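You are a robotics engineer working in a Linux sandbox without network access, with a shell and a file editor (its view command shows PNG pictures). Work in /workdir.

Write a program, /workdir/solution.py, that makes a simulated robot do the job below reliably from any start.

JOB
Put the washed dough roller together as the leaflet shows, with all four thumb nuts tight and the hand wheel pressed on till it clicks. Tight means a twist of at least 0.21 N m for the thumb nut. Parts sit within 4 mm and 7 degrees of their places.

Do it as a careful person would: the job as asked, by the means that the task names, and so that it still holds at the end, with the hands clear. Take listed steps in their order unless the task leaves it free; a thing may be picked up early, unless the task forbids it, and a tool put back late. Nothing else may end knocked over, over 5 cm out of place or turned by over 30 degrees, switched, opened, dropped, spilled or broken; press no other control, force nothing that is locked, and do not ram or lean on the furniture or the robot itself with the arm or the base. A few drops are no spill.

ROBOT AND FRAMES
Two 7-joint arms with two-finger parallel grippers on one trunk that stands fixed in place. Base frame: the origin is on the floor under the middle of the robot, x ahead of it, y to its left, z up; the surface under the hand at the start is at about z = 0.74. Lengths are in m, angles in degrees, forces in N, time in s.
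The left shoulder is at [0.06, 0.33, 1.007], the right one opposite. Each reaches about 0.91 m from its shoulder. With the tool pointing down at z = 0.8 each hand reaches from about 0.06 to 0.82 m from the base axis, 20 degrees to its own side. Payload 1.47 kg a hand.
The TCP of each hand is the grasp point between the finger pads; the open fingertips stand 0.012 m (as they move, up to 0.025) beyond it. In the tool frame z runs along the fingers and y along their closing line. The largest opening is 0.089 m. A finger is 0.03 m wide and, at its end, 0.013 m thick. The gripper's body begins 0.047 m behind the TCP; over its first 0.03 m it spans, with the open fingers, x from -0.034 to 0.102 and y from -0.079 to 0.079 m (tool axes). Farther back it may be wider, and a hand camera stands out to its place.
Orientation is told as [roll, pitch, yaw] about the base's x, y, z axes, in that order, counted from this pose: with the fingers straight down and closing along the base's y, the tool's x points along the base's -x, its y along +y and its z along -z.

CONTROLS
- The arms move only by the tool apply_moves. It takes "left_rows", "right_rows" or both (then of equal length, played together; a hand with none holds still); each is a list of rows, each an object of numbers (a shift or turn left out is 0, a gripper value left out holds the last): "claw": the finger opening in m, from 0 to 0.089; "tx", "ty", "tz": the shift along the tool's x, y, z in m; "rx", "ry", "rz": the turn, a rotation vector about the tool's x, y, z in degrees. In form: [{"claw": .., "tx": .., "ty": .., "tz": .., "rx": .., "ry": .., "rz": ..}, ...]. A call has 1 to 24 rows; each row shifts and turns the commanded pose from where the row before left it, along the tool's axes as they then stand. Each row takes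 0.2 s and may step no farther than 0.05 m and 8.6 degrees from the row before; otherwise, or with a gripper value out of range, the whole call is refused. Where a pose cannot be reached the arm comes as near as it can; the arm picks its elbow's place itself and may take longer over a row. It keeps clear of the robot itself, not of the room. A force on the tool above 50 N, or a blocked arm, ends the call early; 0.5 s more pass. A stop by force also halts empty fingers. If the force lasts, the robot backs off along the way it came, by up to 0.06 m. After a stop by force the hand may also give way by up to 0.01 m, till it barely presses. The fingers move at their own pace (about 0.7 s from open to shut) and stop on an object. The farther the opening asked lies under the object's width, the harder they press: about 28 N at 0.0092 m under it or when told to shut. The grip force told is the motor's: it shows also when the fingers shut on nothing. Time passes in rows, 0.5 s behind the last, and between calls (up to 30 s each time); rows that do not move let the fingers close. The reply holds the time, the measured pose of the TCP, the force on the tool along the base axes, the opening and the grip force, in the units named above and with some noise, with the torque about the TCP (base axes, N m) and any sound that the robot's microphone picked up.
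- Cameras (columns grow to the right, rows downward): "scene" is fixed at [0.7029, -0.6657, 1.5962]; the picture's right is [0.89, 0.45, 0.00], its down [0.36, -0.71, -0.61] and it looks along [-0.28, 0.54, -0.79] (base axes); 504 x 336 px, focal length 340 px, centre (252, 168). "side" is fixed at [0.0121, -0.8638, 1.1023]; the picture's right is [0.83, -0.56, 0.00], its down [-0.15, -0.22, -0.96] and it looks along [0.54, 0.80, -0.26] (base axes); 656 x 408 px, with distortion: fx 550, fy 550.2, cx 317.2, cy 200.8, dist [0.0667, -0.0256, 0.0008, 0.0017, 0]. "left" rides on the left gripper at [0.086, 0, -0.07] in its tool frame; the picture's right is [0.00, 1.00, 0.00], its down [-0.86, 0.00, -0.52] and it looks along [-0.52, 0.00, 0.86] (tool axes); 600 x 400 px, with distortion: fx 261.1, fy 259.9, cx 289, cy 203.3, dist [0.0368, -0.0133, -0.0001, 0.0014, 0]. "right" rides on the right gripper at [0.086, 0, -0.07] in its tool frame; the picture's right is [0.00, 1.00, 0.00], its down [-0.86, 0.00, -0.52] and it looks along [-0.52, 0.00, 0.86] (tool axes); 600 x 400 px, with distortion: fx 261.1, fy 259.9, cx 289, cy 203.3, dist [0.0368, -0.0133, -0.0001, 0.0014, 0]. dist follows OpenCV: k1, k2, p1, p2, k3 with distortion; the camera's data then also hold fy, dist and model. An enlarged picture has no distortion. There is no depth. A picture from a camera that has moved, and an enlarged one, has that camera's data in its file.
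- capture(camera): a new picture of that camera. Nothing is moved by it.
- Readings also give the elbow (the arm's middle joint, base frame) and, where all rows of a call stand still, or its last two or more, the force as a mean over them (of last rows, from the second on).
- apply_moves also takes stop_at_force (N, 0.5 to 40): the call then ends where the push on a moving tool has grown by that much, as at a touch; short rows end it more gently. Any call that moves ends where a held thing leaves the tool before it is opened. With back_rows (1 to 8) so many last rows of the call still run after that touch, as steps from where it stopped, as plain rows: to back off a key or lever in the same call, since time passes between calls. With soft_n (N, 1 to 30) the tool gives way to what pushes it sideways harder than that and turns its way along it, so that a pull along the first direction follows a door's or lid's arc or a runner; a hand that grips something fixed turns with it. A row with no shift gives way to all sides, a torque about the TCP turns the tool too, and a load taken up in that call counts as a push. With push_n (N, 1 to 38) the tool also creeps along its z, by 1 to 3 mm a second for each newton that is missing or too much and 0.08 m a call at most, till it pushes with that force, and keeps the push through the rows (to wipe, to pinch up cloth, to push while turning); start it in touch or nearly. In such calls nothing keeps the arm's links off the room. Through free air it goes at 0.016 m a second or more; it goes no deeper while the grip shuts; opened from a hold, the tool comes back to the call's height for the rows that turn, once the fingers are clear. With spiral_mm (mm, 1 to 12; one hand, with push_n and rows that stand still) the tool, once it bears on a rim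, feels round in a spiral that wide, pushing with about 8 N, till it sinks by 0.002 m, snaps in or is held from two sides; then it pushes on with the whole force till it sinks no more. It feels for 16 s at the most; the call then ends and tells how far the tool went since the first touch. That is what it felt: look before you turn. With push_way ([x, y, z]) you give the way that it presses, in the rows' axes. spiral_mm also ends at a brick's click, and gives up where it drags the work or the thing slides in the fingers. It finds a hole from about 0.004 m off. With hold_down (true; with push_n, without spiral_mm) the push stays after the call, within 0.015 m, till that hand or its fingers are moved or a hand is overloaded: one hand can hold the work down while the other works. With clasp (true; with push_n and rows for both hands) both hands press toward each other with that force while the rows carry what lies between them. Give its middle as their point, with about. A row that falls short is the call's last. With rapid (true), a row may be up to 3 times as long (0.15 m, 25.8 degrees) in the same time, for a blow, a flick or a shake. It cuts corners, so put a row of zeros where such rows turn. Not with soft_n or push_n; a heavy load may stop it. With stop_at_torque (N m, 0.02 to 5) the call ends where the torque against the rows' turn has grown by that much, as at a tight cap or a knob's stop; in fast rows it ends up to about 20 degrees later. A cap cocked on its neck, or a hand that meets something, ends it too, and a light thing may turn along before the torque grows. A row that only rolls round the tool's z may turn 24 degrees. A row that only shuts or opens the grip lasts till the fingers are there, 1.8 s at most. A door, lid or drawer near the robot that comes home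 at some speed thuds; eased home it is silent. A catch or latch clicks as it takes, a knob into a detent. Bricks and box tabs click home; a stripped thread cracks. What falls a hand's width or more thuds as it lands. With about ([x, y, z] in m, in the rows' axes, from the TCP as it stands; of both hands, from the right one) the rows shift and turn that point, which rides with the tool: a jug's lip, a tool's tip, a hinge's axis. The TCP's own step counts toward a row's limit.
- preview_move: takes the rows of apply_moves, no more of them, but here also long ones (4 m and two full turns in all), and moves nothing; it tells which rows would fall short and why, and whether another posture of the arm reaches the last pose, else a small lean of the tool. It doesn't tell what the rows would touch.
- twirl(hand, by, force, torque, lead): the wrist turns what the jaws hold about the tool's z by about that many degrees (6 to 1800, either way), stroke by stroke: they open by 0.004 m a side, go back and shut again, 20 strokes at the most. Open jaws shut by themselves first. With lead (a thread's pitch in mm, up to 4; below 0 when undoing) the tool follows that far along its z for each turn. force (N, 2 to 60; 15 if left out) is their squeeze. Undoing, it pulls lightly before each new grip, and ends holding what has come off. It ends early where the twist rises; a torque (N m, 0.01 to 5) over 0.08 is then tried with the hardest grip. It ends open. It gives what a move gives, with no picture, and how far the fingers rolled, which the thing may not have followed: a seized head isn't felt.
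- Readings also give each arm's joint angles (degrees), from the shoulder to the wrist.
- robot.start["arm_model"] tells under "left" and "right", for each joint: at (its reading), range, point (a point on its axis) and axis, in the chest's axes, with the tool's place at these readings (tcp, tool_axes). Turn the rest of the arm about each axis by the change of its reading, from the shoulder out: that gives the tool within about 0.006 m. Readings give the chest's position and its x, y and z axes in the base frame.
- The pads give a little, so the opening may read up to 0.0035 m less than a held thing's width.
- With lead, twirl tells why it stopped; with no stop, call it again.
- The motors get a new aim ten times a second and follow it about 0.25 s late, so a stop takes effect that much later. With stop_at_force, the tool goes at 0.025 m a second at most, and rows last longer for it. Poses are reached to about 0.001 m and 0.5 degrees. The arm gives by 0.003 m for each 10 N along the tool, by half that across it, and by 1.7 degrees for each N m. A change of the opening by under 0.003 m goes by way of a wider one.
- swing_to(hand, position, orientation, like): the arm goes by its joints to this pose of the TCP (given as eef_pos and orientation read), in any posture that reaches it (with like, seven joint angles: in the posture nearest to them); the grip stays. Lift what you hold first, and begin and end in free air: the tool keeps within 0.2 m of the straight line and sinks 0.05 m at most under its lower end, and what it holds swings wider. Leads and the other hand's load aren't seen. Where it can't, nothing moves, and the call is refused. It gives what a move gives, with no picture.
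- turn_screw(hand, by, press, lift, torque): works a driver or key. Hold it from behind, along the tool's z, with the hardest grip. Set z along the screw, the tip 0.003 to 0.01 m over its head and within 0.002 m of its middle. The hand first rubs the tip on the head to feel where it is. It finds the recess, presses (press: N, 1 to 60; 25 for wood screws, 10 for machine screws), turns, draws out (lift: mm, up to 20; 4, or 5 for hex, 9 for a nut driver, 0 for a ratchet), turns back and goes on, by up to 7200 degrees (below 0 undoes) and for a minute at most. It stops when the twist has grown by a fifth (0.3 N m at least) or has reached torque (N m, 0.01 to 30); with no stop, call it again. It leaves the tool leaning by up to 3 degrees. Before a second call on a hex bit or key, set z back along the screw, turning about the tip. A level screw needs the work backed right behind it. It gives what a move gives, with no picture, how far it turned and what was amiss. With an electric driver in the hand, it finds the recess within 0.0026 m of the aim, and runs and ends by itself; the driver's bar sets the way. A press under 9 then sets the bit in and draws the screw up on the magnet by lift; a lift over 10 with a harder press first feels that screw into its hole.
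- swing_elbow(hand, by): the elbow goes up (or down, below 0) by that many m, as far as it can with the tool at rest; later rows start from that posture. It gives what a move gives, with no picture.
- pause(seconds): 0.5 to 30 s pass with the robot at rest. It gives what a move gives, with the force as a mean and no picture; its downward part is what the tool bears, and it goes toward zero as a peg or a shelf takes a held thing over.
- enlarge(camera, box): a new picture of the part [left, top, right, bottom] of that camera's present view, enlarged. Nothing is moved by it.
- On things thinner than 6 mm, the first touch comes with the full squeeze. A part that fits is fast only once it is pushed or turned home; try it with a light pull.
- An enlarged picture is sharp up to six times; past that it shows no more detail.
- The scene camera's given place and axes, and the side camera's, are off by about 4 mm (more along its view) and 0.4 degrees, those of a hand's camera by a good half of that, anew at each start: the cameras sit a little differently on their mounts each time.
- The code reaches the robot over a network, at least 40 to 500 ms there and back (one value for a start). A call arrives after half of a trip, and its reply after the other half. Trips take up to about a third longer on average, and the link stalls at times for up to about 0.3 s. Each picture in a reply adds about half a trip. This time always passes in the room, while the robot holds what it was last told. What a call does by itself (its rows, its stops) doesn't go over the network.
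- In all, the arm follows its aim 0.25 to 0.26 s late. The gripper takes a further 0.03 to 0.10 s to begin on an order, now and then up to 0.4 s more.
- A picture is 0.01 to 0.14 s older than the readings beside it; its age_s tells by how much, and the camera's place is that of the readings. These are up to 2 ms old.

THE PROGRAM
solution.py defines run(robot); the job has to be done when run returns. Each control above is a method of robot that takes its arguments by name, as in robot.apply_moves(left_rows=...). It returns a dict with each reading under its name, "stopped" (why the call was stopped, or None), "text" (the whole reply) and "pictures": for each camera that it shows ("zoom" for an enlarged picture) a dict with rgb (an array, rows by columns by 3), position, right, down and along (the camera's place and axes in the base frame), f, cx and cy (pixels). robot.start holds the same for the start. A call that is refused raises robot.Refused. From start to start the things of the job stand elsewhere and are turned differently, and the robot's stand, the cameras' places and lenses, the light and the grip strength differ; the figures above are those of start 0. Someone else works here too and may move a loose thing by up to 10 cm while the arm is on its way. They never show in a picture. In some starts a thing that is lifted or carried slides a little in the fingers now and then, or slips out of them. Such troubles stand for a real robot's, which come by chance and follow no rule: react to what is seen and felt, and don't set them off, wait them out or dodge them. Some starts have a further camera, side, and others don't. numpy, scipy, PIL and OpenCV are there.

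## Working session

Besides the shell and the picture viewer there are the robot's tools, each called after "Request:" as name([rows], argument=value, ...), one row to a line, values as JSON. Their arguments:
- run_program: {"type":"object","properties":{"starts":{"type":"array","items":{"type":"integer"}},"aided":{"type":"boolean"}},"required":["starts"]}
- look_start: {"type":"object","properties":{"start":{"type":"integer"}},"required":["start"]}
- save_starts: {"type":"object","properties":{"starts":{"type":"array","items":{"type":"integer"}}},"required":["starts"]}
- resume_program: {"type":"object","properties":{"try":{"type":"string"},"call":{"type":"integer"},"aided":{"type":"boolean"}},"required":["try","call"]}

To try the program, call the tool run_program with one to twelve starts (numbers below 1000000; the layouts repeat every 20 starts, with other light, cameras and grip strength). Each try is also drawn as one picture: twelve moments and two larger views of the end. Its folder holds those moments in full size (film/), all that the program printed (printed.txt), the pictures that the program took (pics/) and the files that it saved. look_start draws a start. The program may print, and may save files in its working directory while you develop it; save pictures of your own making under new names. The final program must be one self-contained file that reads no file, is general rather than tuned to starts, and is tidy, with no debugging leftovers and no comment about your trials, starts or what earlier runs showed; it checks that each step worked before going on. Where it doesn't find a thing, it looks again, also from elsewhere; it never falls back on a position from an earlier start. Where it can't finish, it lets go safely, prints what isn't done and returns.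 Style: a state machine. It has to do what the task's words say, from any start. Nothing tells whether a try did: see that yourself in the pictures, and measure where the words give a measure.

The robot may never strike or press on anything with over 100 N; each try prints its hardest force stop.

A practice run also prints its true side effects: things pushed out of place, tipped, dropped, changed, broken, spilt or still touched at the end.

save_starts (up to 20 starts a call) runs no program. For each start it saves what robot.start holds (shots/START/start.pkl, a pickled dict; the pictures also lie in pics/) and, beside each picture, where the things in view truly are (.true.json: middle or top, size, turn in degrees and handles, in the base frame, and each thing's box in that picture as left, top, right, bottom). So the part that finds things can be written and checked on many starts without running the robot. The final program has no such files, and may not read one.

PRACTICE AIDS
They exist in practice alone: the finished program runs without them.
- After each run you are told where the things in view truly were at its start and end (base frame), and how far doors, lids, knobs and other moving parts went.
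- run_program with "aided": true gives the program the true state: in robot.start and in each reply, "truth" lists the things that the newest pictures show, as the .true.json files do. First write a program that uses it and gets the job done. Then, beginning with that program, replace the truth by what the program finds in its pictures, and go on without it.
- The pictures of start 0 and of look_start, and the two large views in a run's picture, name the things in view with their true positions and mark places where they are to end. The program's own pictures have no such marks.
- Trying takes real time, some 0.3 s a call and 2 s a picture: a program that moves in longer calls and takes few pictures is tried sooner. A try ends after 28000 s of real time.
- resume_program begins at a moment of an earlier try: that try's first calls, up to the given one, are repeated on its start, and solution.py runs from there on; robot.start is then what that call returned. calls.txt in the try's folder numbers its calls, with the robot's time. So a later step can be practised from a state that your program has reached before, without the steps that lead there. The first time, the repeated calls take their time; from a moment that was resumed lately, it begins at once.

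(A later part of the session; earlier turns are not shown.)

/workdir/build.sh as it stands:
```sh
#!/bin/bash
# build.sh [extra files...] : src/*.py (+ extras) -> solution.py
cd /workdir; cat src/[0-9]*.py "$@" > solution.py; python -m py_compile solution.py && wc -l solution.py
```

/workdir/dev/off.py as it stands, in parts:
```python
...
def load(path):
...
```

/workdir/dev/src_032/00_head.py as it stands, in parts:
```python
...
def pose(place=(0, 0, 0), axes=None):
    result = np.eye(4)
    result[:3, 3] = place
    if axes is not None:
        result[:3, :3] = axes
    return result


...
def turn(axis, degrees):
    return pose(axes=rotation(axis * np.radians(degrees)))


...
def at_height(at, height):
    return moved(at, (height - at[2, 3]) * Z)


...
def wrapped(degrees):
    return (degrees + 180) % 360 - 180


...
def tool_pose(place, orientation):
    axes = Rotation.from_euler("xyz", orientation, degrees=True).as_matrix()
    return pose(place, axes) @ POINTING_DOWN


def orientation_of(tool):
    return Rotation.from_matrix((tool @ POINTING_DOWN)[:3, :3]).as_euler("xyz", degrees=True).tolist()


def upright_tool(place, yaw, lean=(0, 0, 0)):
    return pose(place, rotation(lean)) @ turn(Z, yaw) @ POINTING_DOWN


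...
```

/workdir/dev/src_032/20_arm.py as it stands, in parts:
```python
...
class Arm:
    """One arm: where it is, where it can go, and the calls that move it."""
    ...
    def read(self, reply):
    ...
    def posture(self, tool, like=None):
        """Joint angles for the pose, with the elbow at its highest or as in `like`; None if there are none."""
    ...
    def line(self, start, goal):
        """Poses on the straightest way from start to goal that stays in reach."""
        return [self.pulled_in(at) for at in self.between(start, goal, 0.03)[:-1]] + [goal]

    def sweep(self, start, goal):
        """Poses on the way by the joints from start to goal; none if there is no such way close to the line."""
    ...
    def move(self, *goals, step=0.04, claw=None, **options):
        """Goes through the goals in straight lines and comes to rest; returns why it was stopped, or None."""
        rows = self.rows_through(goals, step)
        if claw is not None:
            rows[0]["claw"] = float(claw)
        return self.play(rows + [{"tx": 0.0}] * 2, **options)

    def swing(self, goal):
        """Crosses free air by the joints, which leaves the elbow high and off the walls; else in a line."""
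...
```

View /workdir/runs/032_start271/film.png

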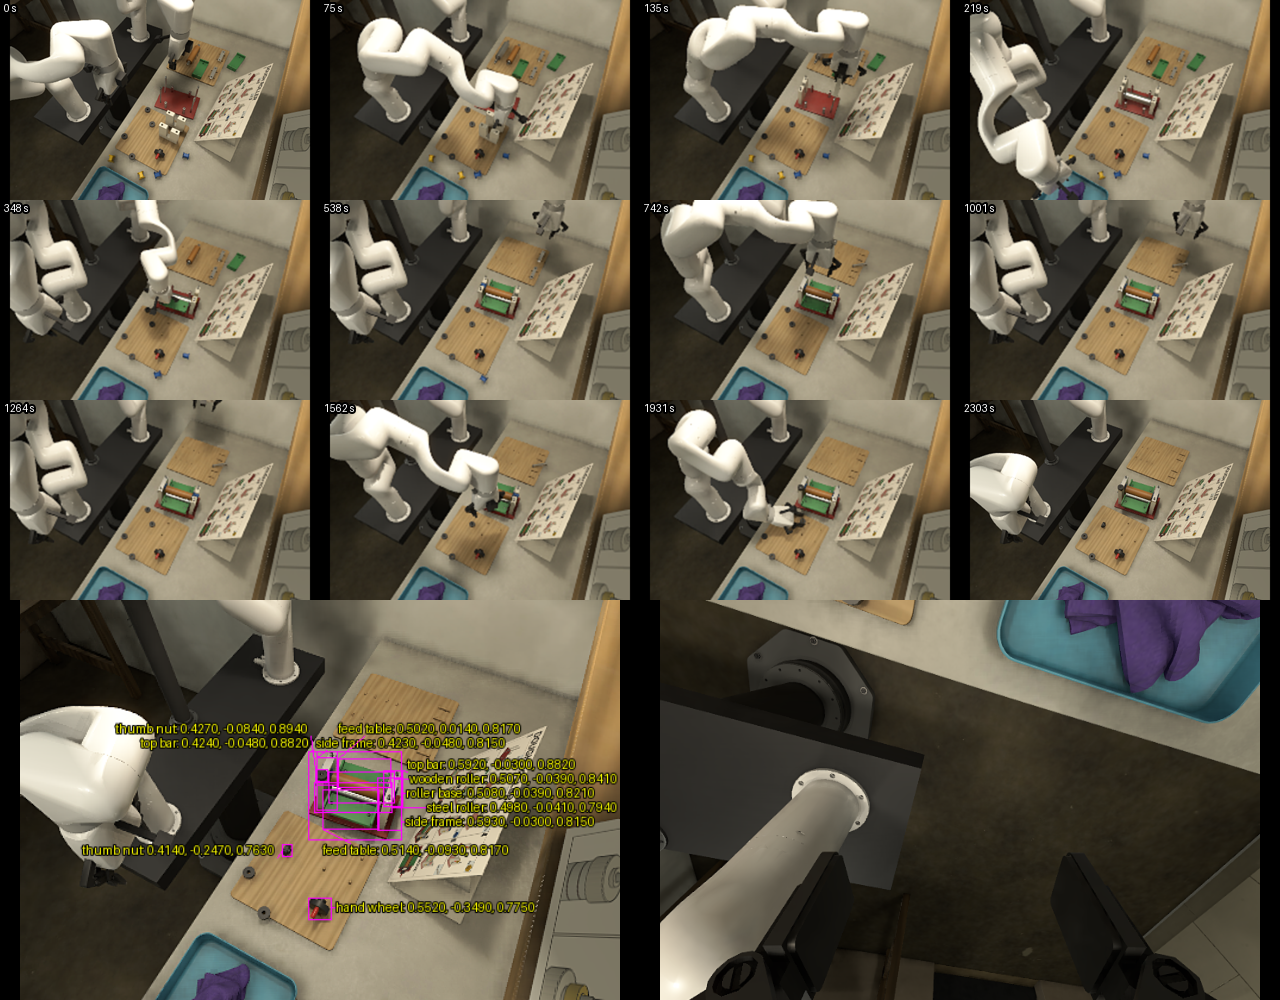

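```bash
cd /workdir; sed -n "896,921p" runs/032_start271/log.txt | sed -e "s/'hand': '[a-z]*', //" -e 's/\([0-9]\.[0-9][0-9][0-9]\)[0-9]*/\1/g' -e 's/  */ /g' | cut -c1-400; sed -n 848,858p runs/032_start271/calls.txt | cut -c1-200; python - <<'E'
import pickle,numpy as np
s=pickle.load(open('/workdir/shots/0/start.pkl','rb'))
np.set_printoptions(precision=3,suppress=True)
for h in ('left','right'):
    m=s['arm_model'][h]; print(h,m['range']); print(np.array(m['point'])); print(np.array(m['axis'])); print(m['at'])
E
```

```text
 1898.3 3072 #838 l 0r {'position': [0.599, 0.217, 1.045], 'orientation': [0.0, -10.000, -75.000], 'like': [8.047, 10.728, -3.578e-15, 92.250, 9.603, 73.301, 110.572]} p[ 599.8 217.6 1044.6] o[ -0.3 -10. -74.7] F[ 0.5 -0.2 -0.5] T[0.01, 0.01, -0.02] w88.4 e[ 16.5 31.4 128.5] 
 1901.2 3076 #840 l 0r {'position': [0.460, -0.055, 1.050], 'orientation': [-1.272e-14, -5.000, -140.0], 'like': [41.823, 16.088, -4.572e-15, 82.761, 4.995, 81.897, 81.087]} p[ 460.6 -54.1 1051. ] o[ 0.2 -5.1 -140. ] F[ 0.1 -0.6 0.1] T[0.0, -0.01, 0.0] w88.4 e[ 16. 24.3 127.3] 
 1906.8 3084 #842 l 0r {'position': [0.481, 0.083, 1.055], 'orientation': [0.0, 4.999, 59.999], 'like': [28.023, 1.735, -8.199e-16, 100.472, 5.109, 78.016, -93.048]} p[ 481.3 82.6 1055.3] o[ 0.1 4.9 60.1] F[-0.6 -0.2 0.1] T[0.02, -0.03, 0.01] w88.4 e[ 11.6 30.2 130.1] 
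 1906.8 3085 #843 fit find_base base v10 sup 0.49 n 531 d[0.3 0.1 0. ] r[0. 0. 0.] 
 1906.8 3088 #843 scene [('base', [508, -39, 746]), ('hand wheel', [556, -339, 775]), ('thumb nut', [492, -179, 756]), ('thumb nut', [358, -339, 756]), ('thumb nut', [446, -409, 756])] front 0.301
 1906.8 3088 #843 CHOOSE thumb nut
 1912.7 3093 #844 l 0r {'position': [0.24, 0.411, 1.08], 'orientation': [0.0, -1.272e-14, 144.262], 'like': [-24.242, -55.539, 2.370e-14, 139.914, -0.002, 95.629, -59.979]} p[ 239.5 411.3 1079.7] o[ 0.1 0.4 144.3] F[-0.4 -0.5 0.3] T[0.01, 0.0, 0.01] w88.4 e[-13.5 25.1 121.2] 
 1915.0 3095 #845 r 0r {'position': [0.463, -0.226, 0.974], 'orientation': [0.0, -1.272e-14, -120.697], 'like': [14.448, -10.277, -1.257e-14, 126.707, -0.003, 63.570, -44.869]} p[ 463.6 -226.2 974.3] o[ 0. 0. -120.8] F[ 0.1 -0.2 0.1] T[0.0, 0.02, 0.03] w88.7 e[ 5.8 -32.8 130.4] 
 1917.1 3098 #847 r 0r {'position': [0.478, -0.318, 0.945], 'orientation': [0.0, 0.0, -160.697], 'like': [1.646, -8.217, -5.069e-15, 129.619, -0.003, 58.598, -17.672]} p[ 479. -318.5 945.7] o[ -0.1 -0.2 -160.5] F[0. 0.3 0.1] T[0.01, -0.01, -0.01] w88.7 e[ 7. -33.4 130.3] 
 1917.1 3100 #848 fit either_way_up thumb nut v[275, 276] sup 0.54 n 215 d[-0. 0. -0.1] r[ 0.8 -2.6 -1.5] 
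 1917.1 3100 #848 orient thumb nut v[275, 276] sup 0.54/0.49 n 215 d[-2.4 -0.7 0.2] z[ 0.2 -0.2 -10. ] 0.2s
 1917.1 3100 #848 PLAN thumb nut
 1917.1 3104 #849 plan right cost 17.4 grip p[ 16. 0. -12.1] z[-0.9 0. 0.5] w0.03 open 0.048 pick 1.6 goal ('RELAY', array([ 422.5, -245. , 763.7])) 1.8s
 1917.1 3104 #849 PICK thumb nut
 1923.6 3108 #850 r 12r p[ 476.1 -188.7 872.8] o[ 0.2 61.9 -148.8] F[ 0.4 0.3 -0. ] T[-0.01, -0.04, 0.01] w88.7 e[ 7.8 -34.6 130.3] 
 1925.2 3110 #851 r 4r p[ 474.4 -189. 831.2] o[ -1. 61.5 -149.8] F[ 0.1 -0. -0.4] T[-0.02, 0.02, 0.02] w48.3 e[ 11.1 -31.8 129.9] 
 1925.2 3111 #852 fit pick thumb nut v[277, 275, 276] sup 0.54 n 317 d[-0.2 0.2 -0.4] r[ 0.9 0.2 -0.1] 
 1925.2 3111 #852 fit pick thumb nut v[277] sup 0.58 n 102 d[-0.1 0.1 -0. ] r[ 1.1 -1.2 -0. ] 
 1928.9 3115 #853 r 8r {'stop_at_force': 5} p[ 474.6 -188. 783.3] o[ -2. 62. -150.6] F[ 0.4 -0.2 -0.2] T[0.0, -0.01, -0.01] w48.3 e[ 16.1 -28.4 128.3] 
 1930.9 3117 #854 r 6r {'stop_at_force': 5} p[ 474.7 -187.6 775.4] o[ -2. 62. -150.6] F[ 0.4 -0.4 -0.3] T[-0.02, 0.0, 0.0] w48.3 e[ 17. -27.6 127.6] 
 1932.3 3120 #855 r 1r p[ 474.7 -187.5 775.5] o[ -2. 62. -150.6] F[ 0. -0.1 0.1] T[0.02, 0.01, -0.03] w29.1 e[ 17. -27.6 127.6] 
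 1934.3 3124 #856 r 6r p[ 475.4 -187.7 800. ] o[ -2. 62. -150.7] F[-0.2 -0.1 -0.1] T[0.01, 0.03, -0.04] w29.1 e[ 14.7 -29.5 129.1] 
 1934.3 3124 #856 SET_DOWN thumb nut
 1936.6 3129 #857 r 7r p[ 473.6 -189.5 931.1] o[ -2. 62. -150.6] F[-0.3 -0.2 -0.1] T[-0.01, 0.01, 0.01] w29.1 e[ 3. -37.5 129.8] 
 1941.0 3137 #858 r 17r p[ 438.1 -243.8 932.1] o[ -0.6 -29.9 -179.4] F[ 0. 0.4 -0. ] T[0.01, -0.02, 0.0] w29.1 e[ 30.2 -35.3 117.6] 
 1942.9 3141 #859 r 6r p[ 433.1 -244.2 834.7] o[ 0.3 -30.3 179.8] F[ 0.4 -0.2 -0.6] T[0.0, -0.04, 0.01] w29.1 e[ 32.9 -37.9 112.6] 
848 1917.5 s enlarge
849 1920.0 s preview_move
850 1923.6 s apply_moves
851 1925.2 s apply_moves
852 1925.5 s capture
853 1928.9 s apply_moves
854 1930.9 s apply_moves
855 1932.3 s apply_moves
856 1934.3 s apply_moves
857 1936.6 s apply_moves
858 1941.0 s apply_moves
left [[-175.0, 175.0], [-116.0, 118.0], [-175.0, 175.0], [-3.0, 181.0], [-175.0, 175.0], [-95.0, 178.0], [-175.0, 175.0]]
[[0.06  0.33  0.   ]
 [0.06  0.33  0.   ]
 [0.011 0.364 0.287]
 [0.051 0.332 0.297]
 [0.326 0.114 0.291]
 [0.326 0.114 0.291]
 [0.386 0.066 0.195]]
[[ 0.     0.    -1.   ]
 [ 0.571  0.821  0.   ]
 [ 0.167 -0.116 -0.979]
 [ 0.622  0.783  0.013]
 [-0.762  0.602  0.237]
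 [ 0.62   0.785  0.   ]
 [-0.001  0.     1.   ]]
[34.79, -11.72, 3.76, 115.44, 0.78, 76.23, -141.67]
right [[-175.0, 175.0], [-116.0, 118.0], [-175.0, 175.0], [-3.0, 181.0], [-175.0, 175.0], [-95.0, 178.0], [-175.0, 175.0]]
[[ 0.06  -0.33   0.   ]
 [ 0.06  -0.33   0.   ]
 [-0.001 -0.478  0.245]
 [ 0.049 -0.472  0.261]
 [ 0.385 -0.37   0.261]
 [ 0.385 -0.37   0.261]
 [ 0.455 -0.341  0.164]]
[[ 0.     0.     1.   ]
 [-0.925  0.381  0.   ]
 [-0.208 -0.506  0.837]
 [-0.257  0.854  0.452]
 [ 0.904  0.378 -0.199]
 [-0.385  0.923 -0.   ]
 [ 0.     0.    -1.   ]]
[67.63, -33.16, -55.75, 123.08, -27.48, 78.51, -157.36]
```

```bash
cd /workdir; cat > dev/t_flipw.py <<'E'


def run(robot):
    np.set_printoptions(precision=1, suppress=True, linewidth=200)
    arm = Arm(robot, "right")
    S = pose(arm.shoulder) @ turn(Z, -45) @ pose(-arm.shoulder)
    def P(p, o): return S @ tool_pose(np.array(p) / 1000, o)
    def show(tag): print(tag, arm.now[:3, 3] * 1000, np.array(orientation_of(arm.now)), arm.angles, (arm.reply["stopped"] or "")[:60], 'short' in arm.reply['text'])
    def twist_up():
        arm.swing(P((479, -318, 1000), (0, 0, -160.5))); show('a')
        for p, o in (((479, -318, 945), (0, 0, -160.5)), ((476, -189, 873), (.2, 61.9, -148.8)), ((475, -188, 845), (-2, 62, -150.6)), ((474, -189, 931), (-2, 62, -150.6)),
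                     ((438, -244, 932), (-.6, -29.9, -179.4)), ((358, -258, 983), (0, 0, -166.8))):
            g = P(p, o); print('   ik', arm.posture(g), len(arm.sweep(arm.now, g)))
            arm.move(*arm.line(arm.now, g)); show('b')
    def tryswing(goal, tag):
        try:
            arm.read(robot.swing_to(hand="right", position=goal[:3, 3].tolist(), orientation=orientation_of(goal), like=np.array(arm.posture(goal)).tolist()))
            show(tag); print('    want', arm.posture(goal), arm.reply['time_s'], [l for l in arm.reply['text'].split('\n') if not l.startswith(('time_s', 'left_', 'right_', 'chest', 'left joints', 'right joints'))])
        except robot.Refused as e:
            print(tag, 'refused', e)
    twist_up()
    for goal, tag in ((arm.now, 'same'), (at_height(arm.now, 1.10), 'up'), (upright_tool((0.24, -0.5, 1.08), -160), 'home'), (upright_tool((0.5, -0.5, 1.1), -160), 'far')):
        tryswing(goal, tag)
        if abs(arm.angles[4]) < 90: twist_up()
E
./build.sh dev/t_flipw.py
```

```text
2326 solution.py
```

Request:
run_program(starts=[16])

```text
start 16: the program ran to its end; ended at 93 s after 39 calls; force stops 0; side effects: none; picture: runs/033_start16/film.png
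truly, at the start (base frame, m): roller base middle [0.458, 0.179, 0.821], turned 178.0 degrees; steel roller middle [0.381, 0.449, 0.769], turned 180.0 degrees; wooden roller middle [0.456, 0.46, 0.769], turned 180.0 degrees; side frame middle [0.56, -0.04, 0.81], turned -90.0 degrees; gap block middle [0.358, 0.011, 0.758], turned 60.0 degrees; top block middle [0.608, 0.024, 0.753], turned -17.0 degrees; top bar middle [0.615, 0.535, 0.761], turned -180.0 degrees; feed table middle [0.535, 0.541, 0.762], turned -90.0 degrees; side frame middle [0.56, -0.11, 0.81], turned -90.0 degrees; gap block middle [0.422, -0.304, 0.756], turned -122.0 degrees; top block middle [0.454, -0.098, 0.762], turned -138.0 degrees; top bar middle [0.615, 0.385, 0.761], turned -180.0 degrees; feed table middle [0.546, 0.337, 0.762], turned 90.0 degrees; hand wheel middle [0.56, -0.212, 0.775], turned 178.0 degrees; thumb nut middle [0.348, -0.312, 0.747], turned 98.0 degrees; thumb nut middle [0.496, -0.263, 0.756], turned 89.0 degrees
truly, at the end (base frame, m): roller base middle [0.458, 0.179, 0.821], turned 178.0 degrees; steel roller middle [0.381, 0.449, 0.769], turned 180.0 degrees; wooden roller middle [0.456, 0.46, 0.769], turned 180.0 degrees; side frame middle [0.56, -0.04, 0.81], turned -90.0 degrees; gap block middle [0.358, 0.011, 0.758], turned 60.0 degrees; top block middle [0.608, 0.024, 0.753], turned -17.0 degrees; top bar middle [0.615, 0.535, 0.761], turned -180.0 degrees; feed table middle [0.535, 0.541, 0.762], turned -90.0 degrees; side frame middle [0.56, -0.11, 0.81], turned -90.0 degrees; gap block middle [0.422, -0.304, 0.756], turned -122.0 degrees; top block middle [0.454, -0.098, 0.762], turned -138.0 degrees; top bar middle [0.615, 0.385, 0.761],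 turned -180.0 degrees; feed table middle [0.546, 0.337, 0.762], turned 90.0 degrees; hand wheel middle [0.56, -0.212, 0.775], turned 178.0 degrees; thumb nut middle [0.348, -0.312, 0.747], turned 98.0 degrees; thumb nut middle [0.496, -0.263, 0.756], turned 89.0 degrees
67.8  32.3 -49.5 -72.6]  False
   ik [-35.4  10.7   0.  108.9   5.1  89.9   7.8] 37
b [ 387.  -537.1  932. ] [ -0.7 -29.6 135.8] [-35.2  10.3  -0.3 109.3   5.1  89.6   7.5]  False
   ik [-31.4 -33.3  -0.  144.4  -0.   68.9   0.4] 13
b [ 321.5 -489.1  983. ] [ -0.2  -0.1 148.1] [-32.9 -33.3   1.2 144.3   0.9  69.1  -0.3]  False
home [ 240.  -500.1 1079.7] [  -0.     0.2 -160.1] [-44.2 -45.4   0.4 135.6   0.5  89.7 -63.9]  False
    want [-43.4 -45.3  -0.  135.5  -0.   89.8 -63.4] 57.4 []
a [ 365.4 -618.1 1000.2] [  0.   -0.  154.6] [-44.  -10.7   0.6 122.9   0.1  67.8 -18. ]  False
   ik [-43.4  -8.1  -0.  129.7  -0.   58.5 -17.9] 5
b [ 363.5 -617.   944.9] [  0.    0.1 154.6] [-43.6  -8.4   0.2 129.9   0.1  58.4 -18.1]  False
   ik None 0
b [ 454.7 -525.2  871.8] [  0.2  61.5 166.2] [ 67.9 -65.1 -97.7 166.7  17.7 -59.1 -75.4]  False
   ik None 0
b [ 454.  -522.   845.3] [ -2.1  62.3 164.1] [  70.4  -71.8 -105.6  165.8   10.4  -62.5  -77.8]  False
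   ik [ -27.8  -18.7    0.   155.2  143.4   21.7 -151.2] 36
b [ 451.6 -524.2  931.8] [ -1.7  62.  164.6] [ 56.3 -56.7 -77.7 168.1  31.7 -48.8 -72.4]  False
   ik [-35.4  10.7   0.  108.9   5.1  89.9   7.8] 37
b [ 388.8 -536.5  932.2] [ -0.7 -29.9 135.5] [-35.7  10.8   0.3 108.7   5.2  90.    7.9]  False
   ik [-31.4 -33.3  -0.  144.4  -0.   68.9   0.4] 14
b [ 321.5 -489.8  982.8] [  0.    0.  148.3] [-35.1 -33.3   3.  144.4   1.8  68.9  -1.5]  False
far [ 500.6 -499.9 1099.5] [   0.1   -0.2 -160.1] [-23.6  -0.8   2.5  96.1  -0.1  84.8 -40.9]  False
    want [-21.1  -1.    0.   96.2  -0.   84.8 -41.1] 76.2 []
a [ 364.5 -618.6  999.8] [ -0.2   0.2 154.6] [-40.8 -10.8  -2.6 123.1  -0.2  67.6 -17.9]  False
   ik [-43.4  -8.1  -0.  129.7  -0.   58.5 -17.9] 5
b [ 365.3 -616.7  944.7] [  0.1  -0.2 154.6] [-40.4  -8.1  -2.7 129.6  -0.6  58.7 -17.3]  False
   ik None 0
b [ 453.6 -525.2  872.5] [  0.6  61.9 166.4] [ 68.  -64.9 -98.1 167.   16.9 -59.7 -74.8]  False
   ik None 0
b [ 454.8 -522.3  846.2] [ -2.1  62.  164.1] [  70.7  -70.5 -105.3  165.8   10.7  -62.1  -76.6]  False
   ik [ -27.8  -18.7    0.   155.2  143.4   21.7 -151.2] 36
b [ 451.7 -523.7  930.5] [ -2.1  62.2 164.4] [ 56.2 -56.7 -78.2 168.3  30.7 -48.6 -71.9]  False
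   ik [-35.4  10.7   0.  108.9   5.1  89.9   7.8] 37
b [ 388.2 -536.4  933.1] [ -0.4 -30.  135.6] [-36.   10.8   0.7 108.7   4.8  90.2   8. ]  False
   ik [-31.4 -33.3  -0.  144.4  -0.   68.9   0.4] 14
b [ 322.  -489.1  983.2] [ -0.1  -0.1 148.2] [-33.7 -33.3   1.9 144.3   1.3  69.   -0.7]  False
```

```bash
cd /workdir; cat > dev/t_flipw.py <<'E'


def run(robot):
    np.set_printoptions(precision=0, suppress=True, linewidth=200)
    arm = Arm(robot, "right")
    def P(p, o): return tool_pose(np.array(p) / 1000, o)
    def show(tag): print(tag, arm.now[:3, 3] * 1000, np.array(orientation_of(arm.now)), arm.angles, (arm.reply["stopped"] or "")[:60], 'short' in arm.reply['text'])
    def twist_up():
        arm.swing(P((479, -318, 1000), (0, 0, -160.5)))
        for p, o in (((479, -318, 945), (0, 0, -160.5)), ((476, -189, 873), (.2, 61.9, -148.8)), ((475, -188, 800), (-2, 62, -150.6)), ((474, -189, 931), (-2, 62, -150.6)),
                     ((438, -244, 932), (-.6, -29.9, -179.4)), ((358, -258, 983), (0, 0, -166.8))):
            g = P(p, o); arm.move(*arm.line(arm.now, g))
        show('b')
    def tryswing(goal, tag, like=None):
        like = arm.posture(goal) if like is None else like
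        try:
            t = arm.reply['time_s']
            arm.read(robot.swing_to(hand="right", position=goal[:3, 3].tolist(), orientation=orientation_of(goal), like=np.array(like).tolist()))
            show(tag); print('    want', np.array(like), round(arm.reply['time_s'] - t, 1))
        except robot.Refused as e:
            print(tag, 'refused', str(e)[:200])
    twist_up()
    for goal, tag in ((None, 'same'), (upright_tool((0.24, -0.5, 1.08), -160), 'home'), (upright_tool((0.5, -0.5, 1.1), -160), 'far'), (upright_tool((0.45, -0.33, 1.2), -160), 'high')):
        if abs(arm.angles[4]) < 90:
            g = P((450, -400, 1050), (0, 0, -120)); a = np.array(arm.posture(g)); a[4:] = 170, -a[5], wrapped(a[6] + 180)
            tryswing(g, 'flip', a)
        tryswing(arm.now if goal is None else goal, tag)
E
./build.sh dev/t_flipw.py
```

```text
2329 solution.py
```

Request:
run_program(starts=[10])

```text
start 10: the program ran to its end; ended at 60 s after 15 calls; force stops 0; side effects: none; picture: runs/034_start10/film.png
truly, at the start (base frame, m): roller base middle [0.576, -0.01, 0.821], turned -91.0 degrees; steel roller middle [0.482, 0.302, 0.769], turned -175.0 degrees; wooden roller middle [0.556, 0.319, 0.769], turned -175.0 degrees; side frame middle [0.66, -0.19, 0.81], turned -90.0 degrees; gap block middle [0.77, -0.053, 0.756], turned -115.0 degrees; top block middle [0.671, -0.417, 0.762], turned 76.0 degrees; top bar middle [0.708, 0.407, 0.761], turned -175.0 degrees; feed table middle [0.606, 0.474, 0.762], turned -177.0 degrees; side frame middle [0.66, -0.26, 0.81], turned -90.0 degrees; gap block middle [0.572, -0.46, 0.754], turned 111.0 degrees; top block middle [0.563, -0.188, 0.762], turned -55.0 degrees; top bar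 middle [0.721, 0.258, 0.761], turned -175.0 degrees; feed table middle [0.642, 0.245, 0.762], turned -85.0 degrees; hand wheel middle [0.661, -0.362, 0.775], turned 178.0 degrees; thumb nut middle [0.441, -0.197, 0.749], turned -155.0 degrees; thumb nut middle [0.471, -0.394, 0.756], turned -104.0 degrees
truly, at the end (base frame, m): roller base middle [0.576, -0.01, 0.821], turned -91.0 degrees; steel roller middle [0.482, 0.302, 0.769], turned -175.0 degrees; wooden roller middle [0.556, 0.319, 0.769], turned -175.0 degrees; side frame middle [0.66, -0.19, 0.81], turned -90.0 degrees; gap block middle [0.77, -0.053, 0.756], turned -115.0 degrees; top block middle [0.671, -0.417, 0.762], turned 76.0 degrees; top bar middle [0.708, 0.407, 0.761], turned -175.0 degrees; feed table middle [0.606, 0.474, 0.762], turned -177.0 degrees; side frame middle [0.66, -0.26, 0.81], turned -90.0 degrees; gap block middle [0.572, -0.46, 0.754], turned 111.0 degrees; top block middle [0.563, -0.188, 0.762], turned -55.0 degrees; top bar middle [0.721, 0.258, 0.761], turned -175.0 degrees; feed table middle [0.642, 0.245, 0.762], turned -85.0 degrees; hand wheel middle [0.661, -0.362, 0.775], turned 178.0 degrees; thumb nut middle [0.441, -0.197, 0.749], turned -155.0 degrees; thumb nut middle [0.471, -0.394, 0.756], turned -104.0 degrees
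b [ 358. -259.  982.] [  -0.    0. -167.] [ 15. -33.  -2. 145.  -1.  69.   1.]  False
flip [ 450. -400. 1050.] [  -0.    0. -120.] [-26.  15.  20.  86. 175. -80. 114.]  False
    want [-10. -16.   0. 120. 170. -76. 110.] 4.2
same [ 450. -400. 1050.] [  -0.   -0. -120.] [ -9. -16.  -1. 120.  -0.  76. -70.]  False
    want [-10. -16.   0. 120.   0.  76. -70.] 4.9
flip [ 450. -400. 1050.] [   0.   -0. -120.] [-23.  14.  17.  86. 176. -80. 114.]  False
    want [-10. -16.   0. 120. 170. -76. 110.] 5.3
home [ 240. -500. 1080.] [   0.    0. -160.] [-44. -46.   0. 136.   0.  90. -64.]  False
    want [-43. -45.  -0. 135.  -0.  90. -63.] 5.5
flip [ 450. -400. 1050.] [   0.   -0. -120.] [-23.  14.  17.  86. 176. -80. 114.]  False
    want [-10. -16.   0. 120. 170. -76. 110.] 6.2
far [ 500. -500. 1100.] [  -0.   -0. -160.] [-19.  -1.  -2.  96.   0.  85. -41.]  False
    want [-21.  -1.  -0.  96.   0.  85. -41.] 5.4
flip [ 451. -400. 1050.] [  -0.   -0. -120.] [-25.  15.  19.  86. 175. -80. 114.]  False
    want [-10. -16.   0. 120. 170. -76. 110.] 5.5
high [ 449. -330. 1200.] [   0.    0. -160.] [ -1. -12.   1.  91.   0. 101. -20.]  False
    want [ -0. -12.   0.  90.   0. 101. -20.] 5.9
```

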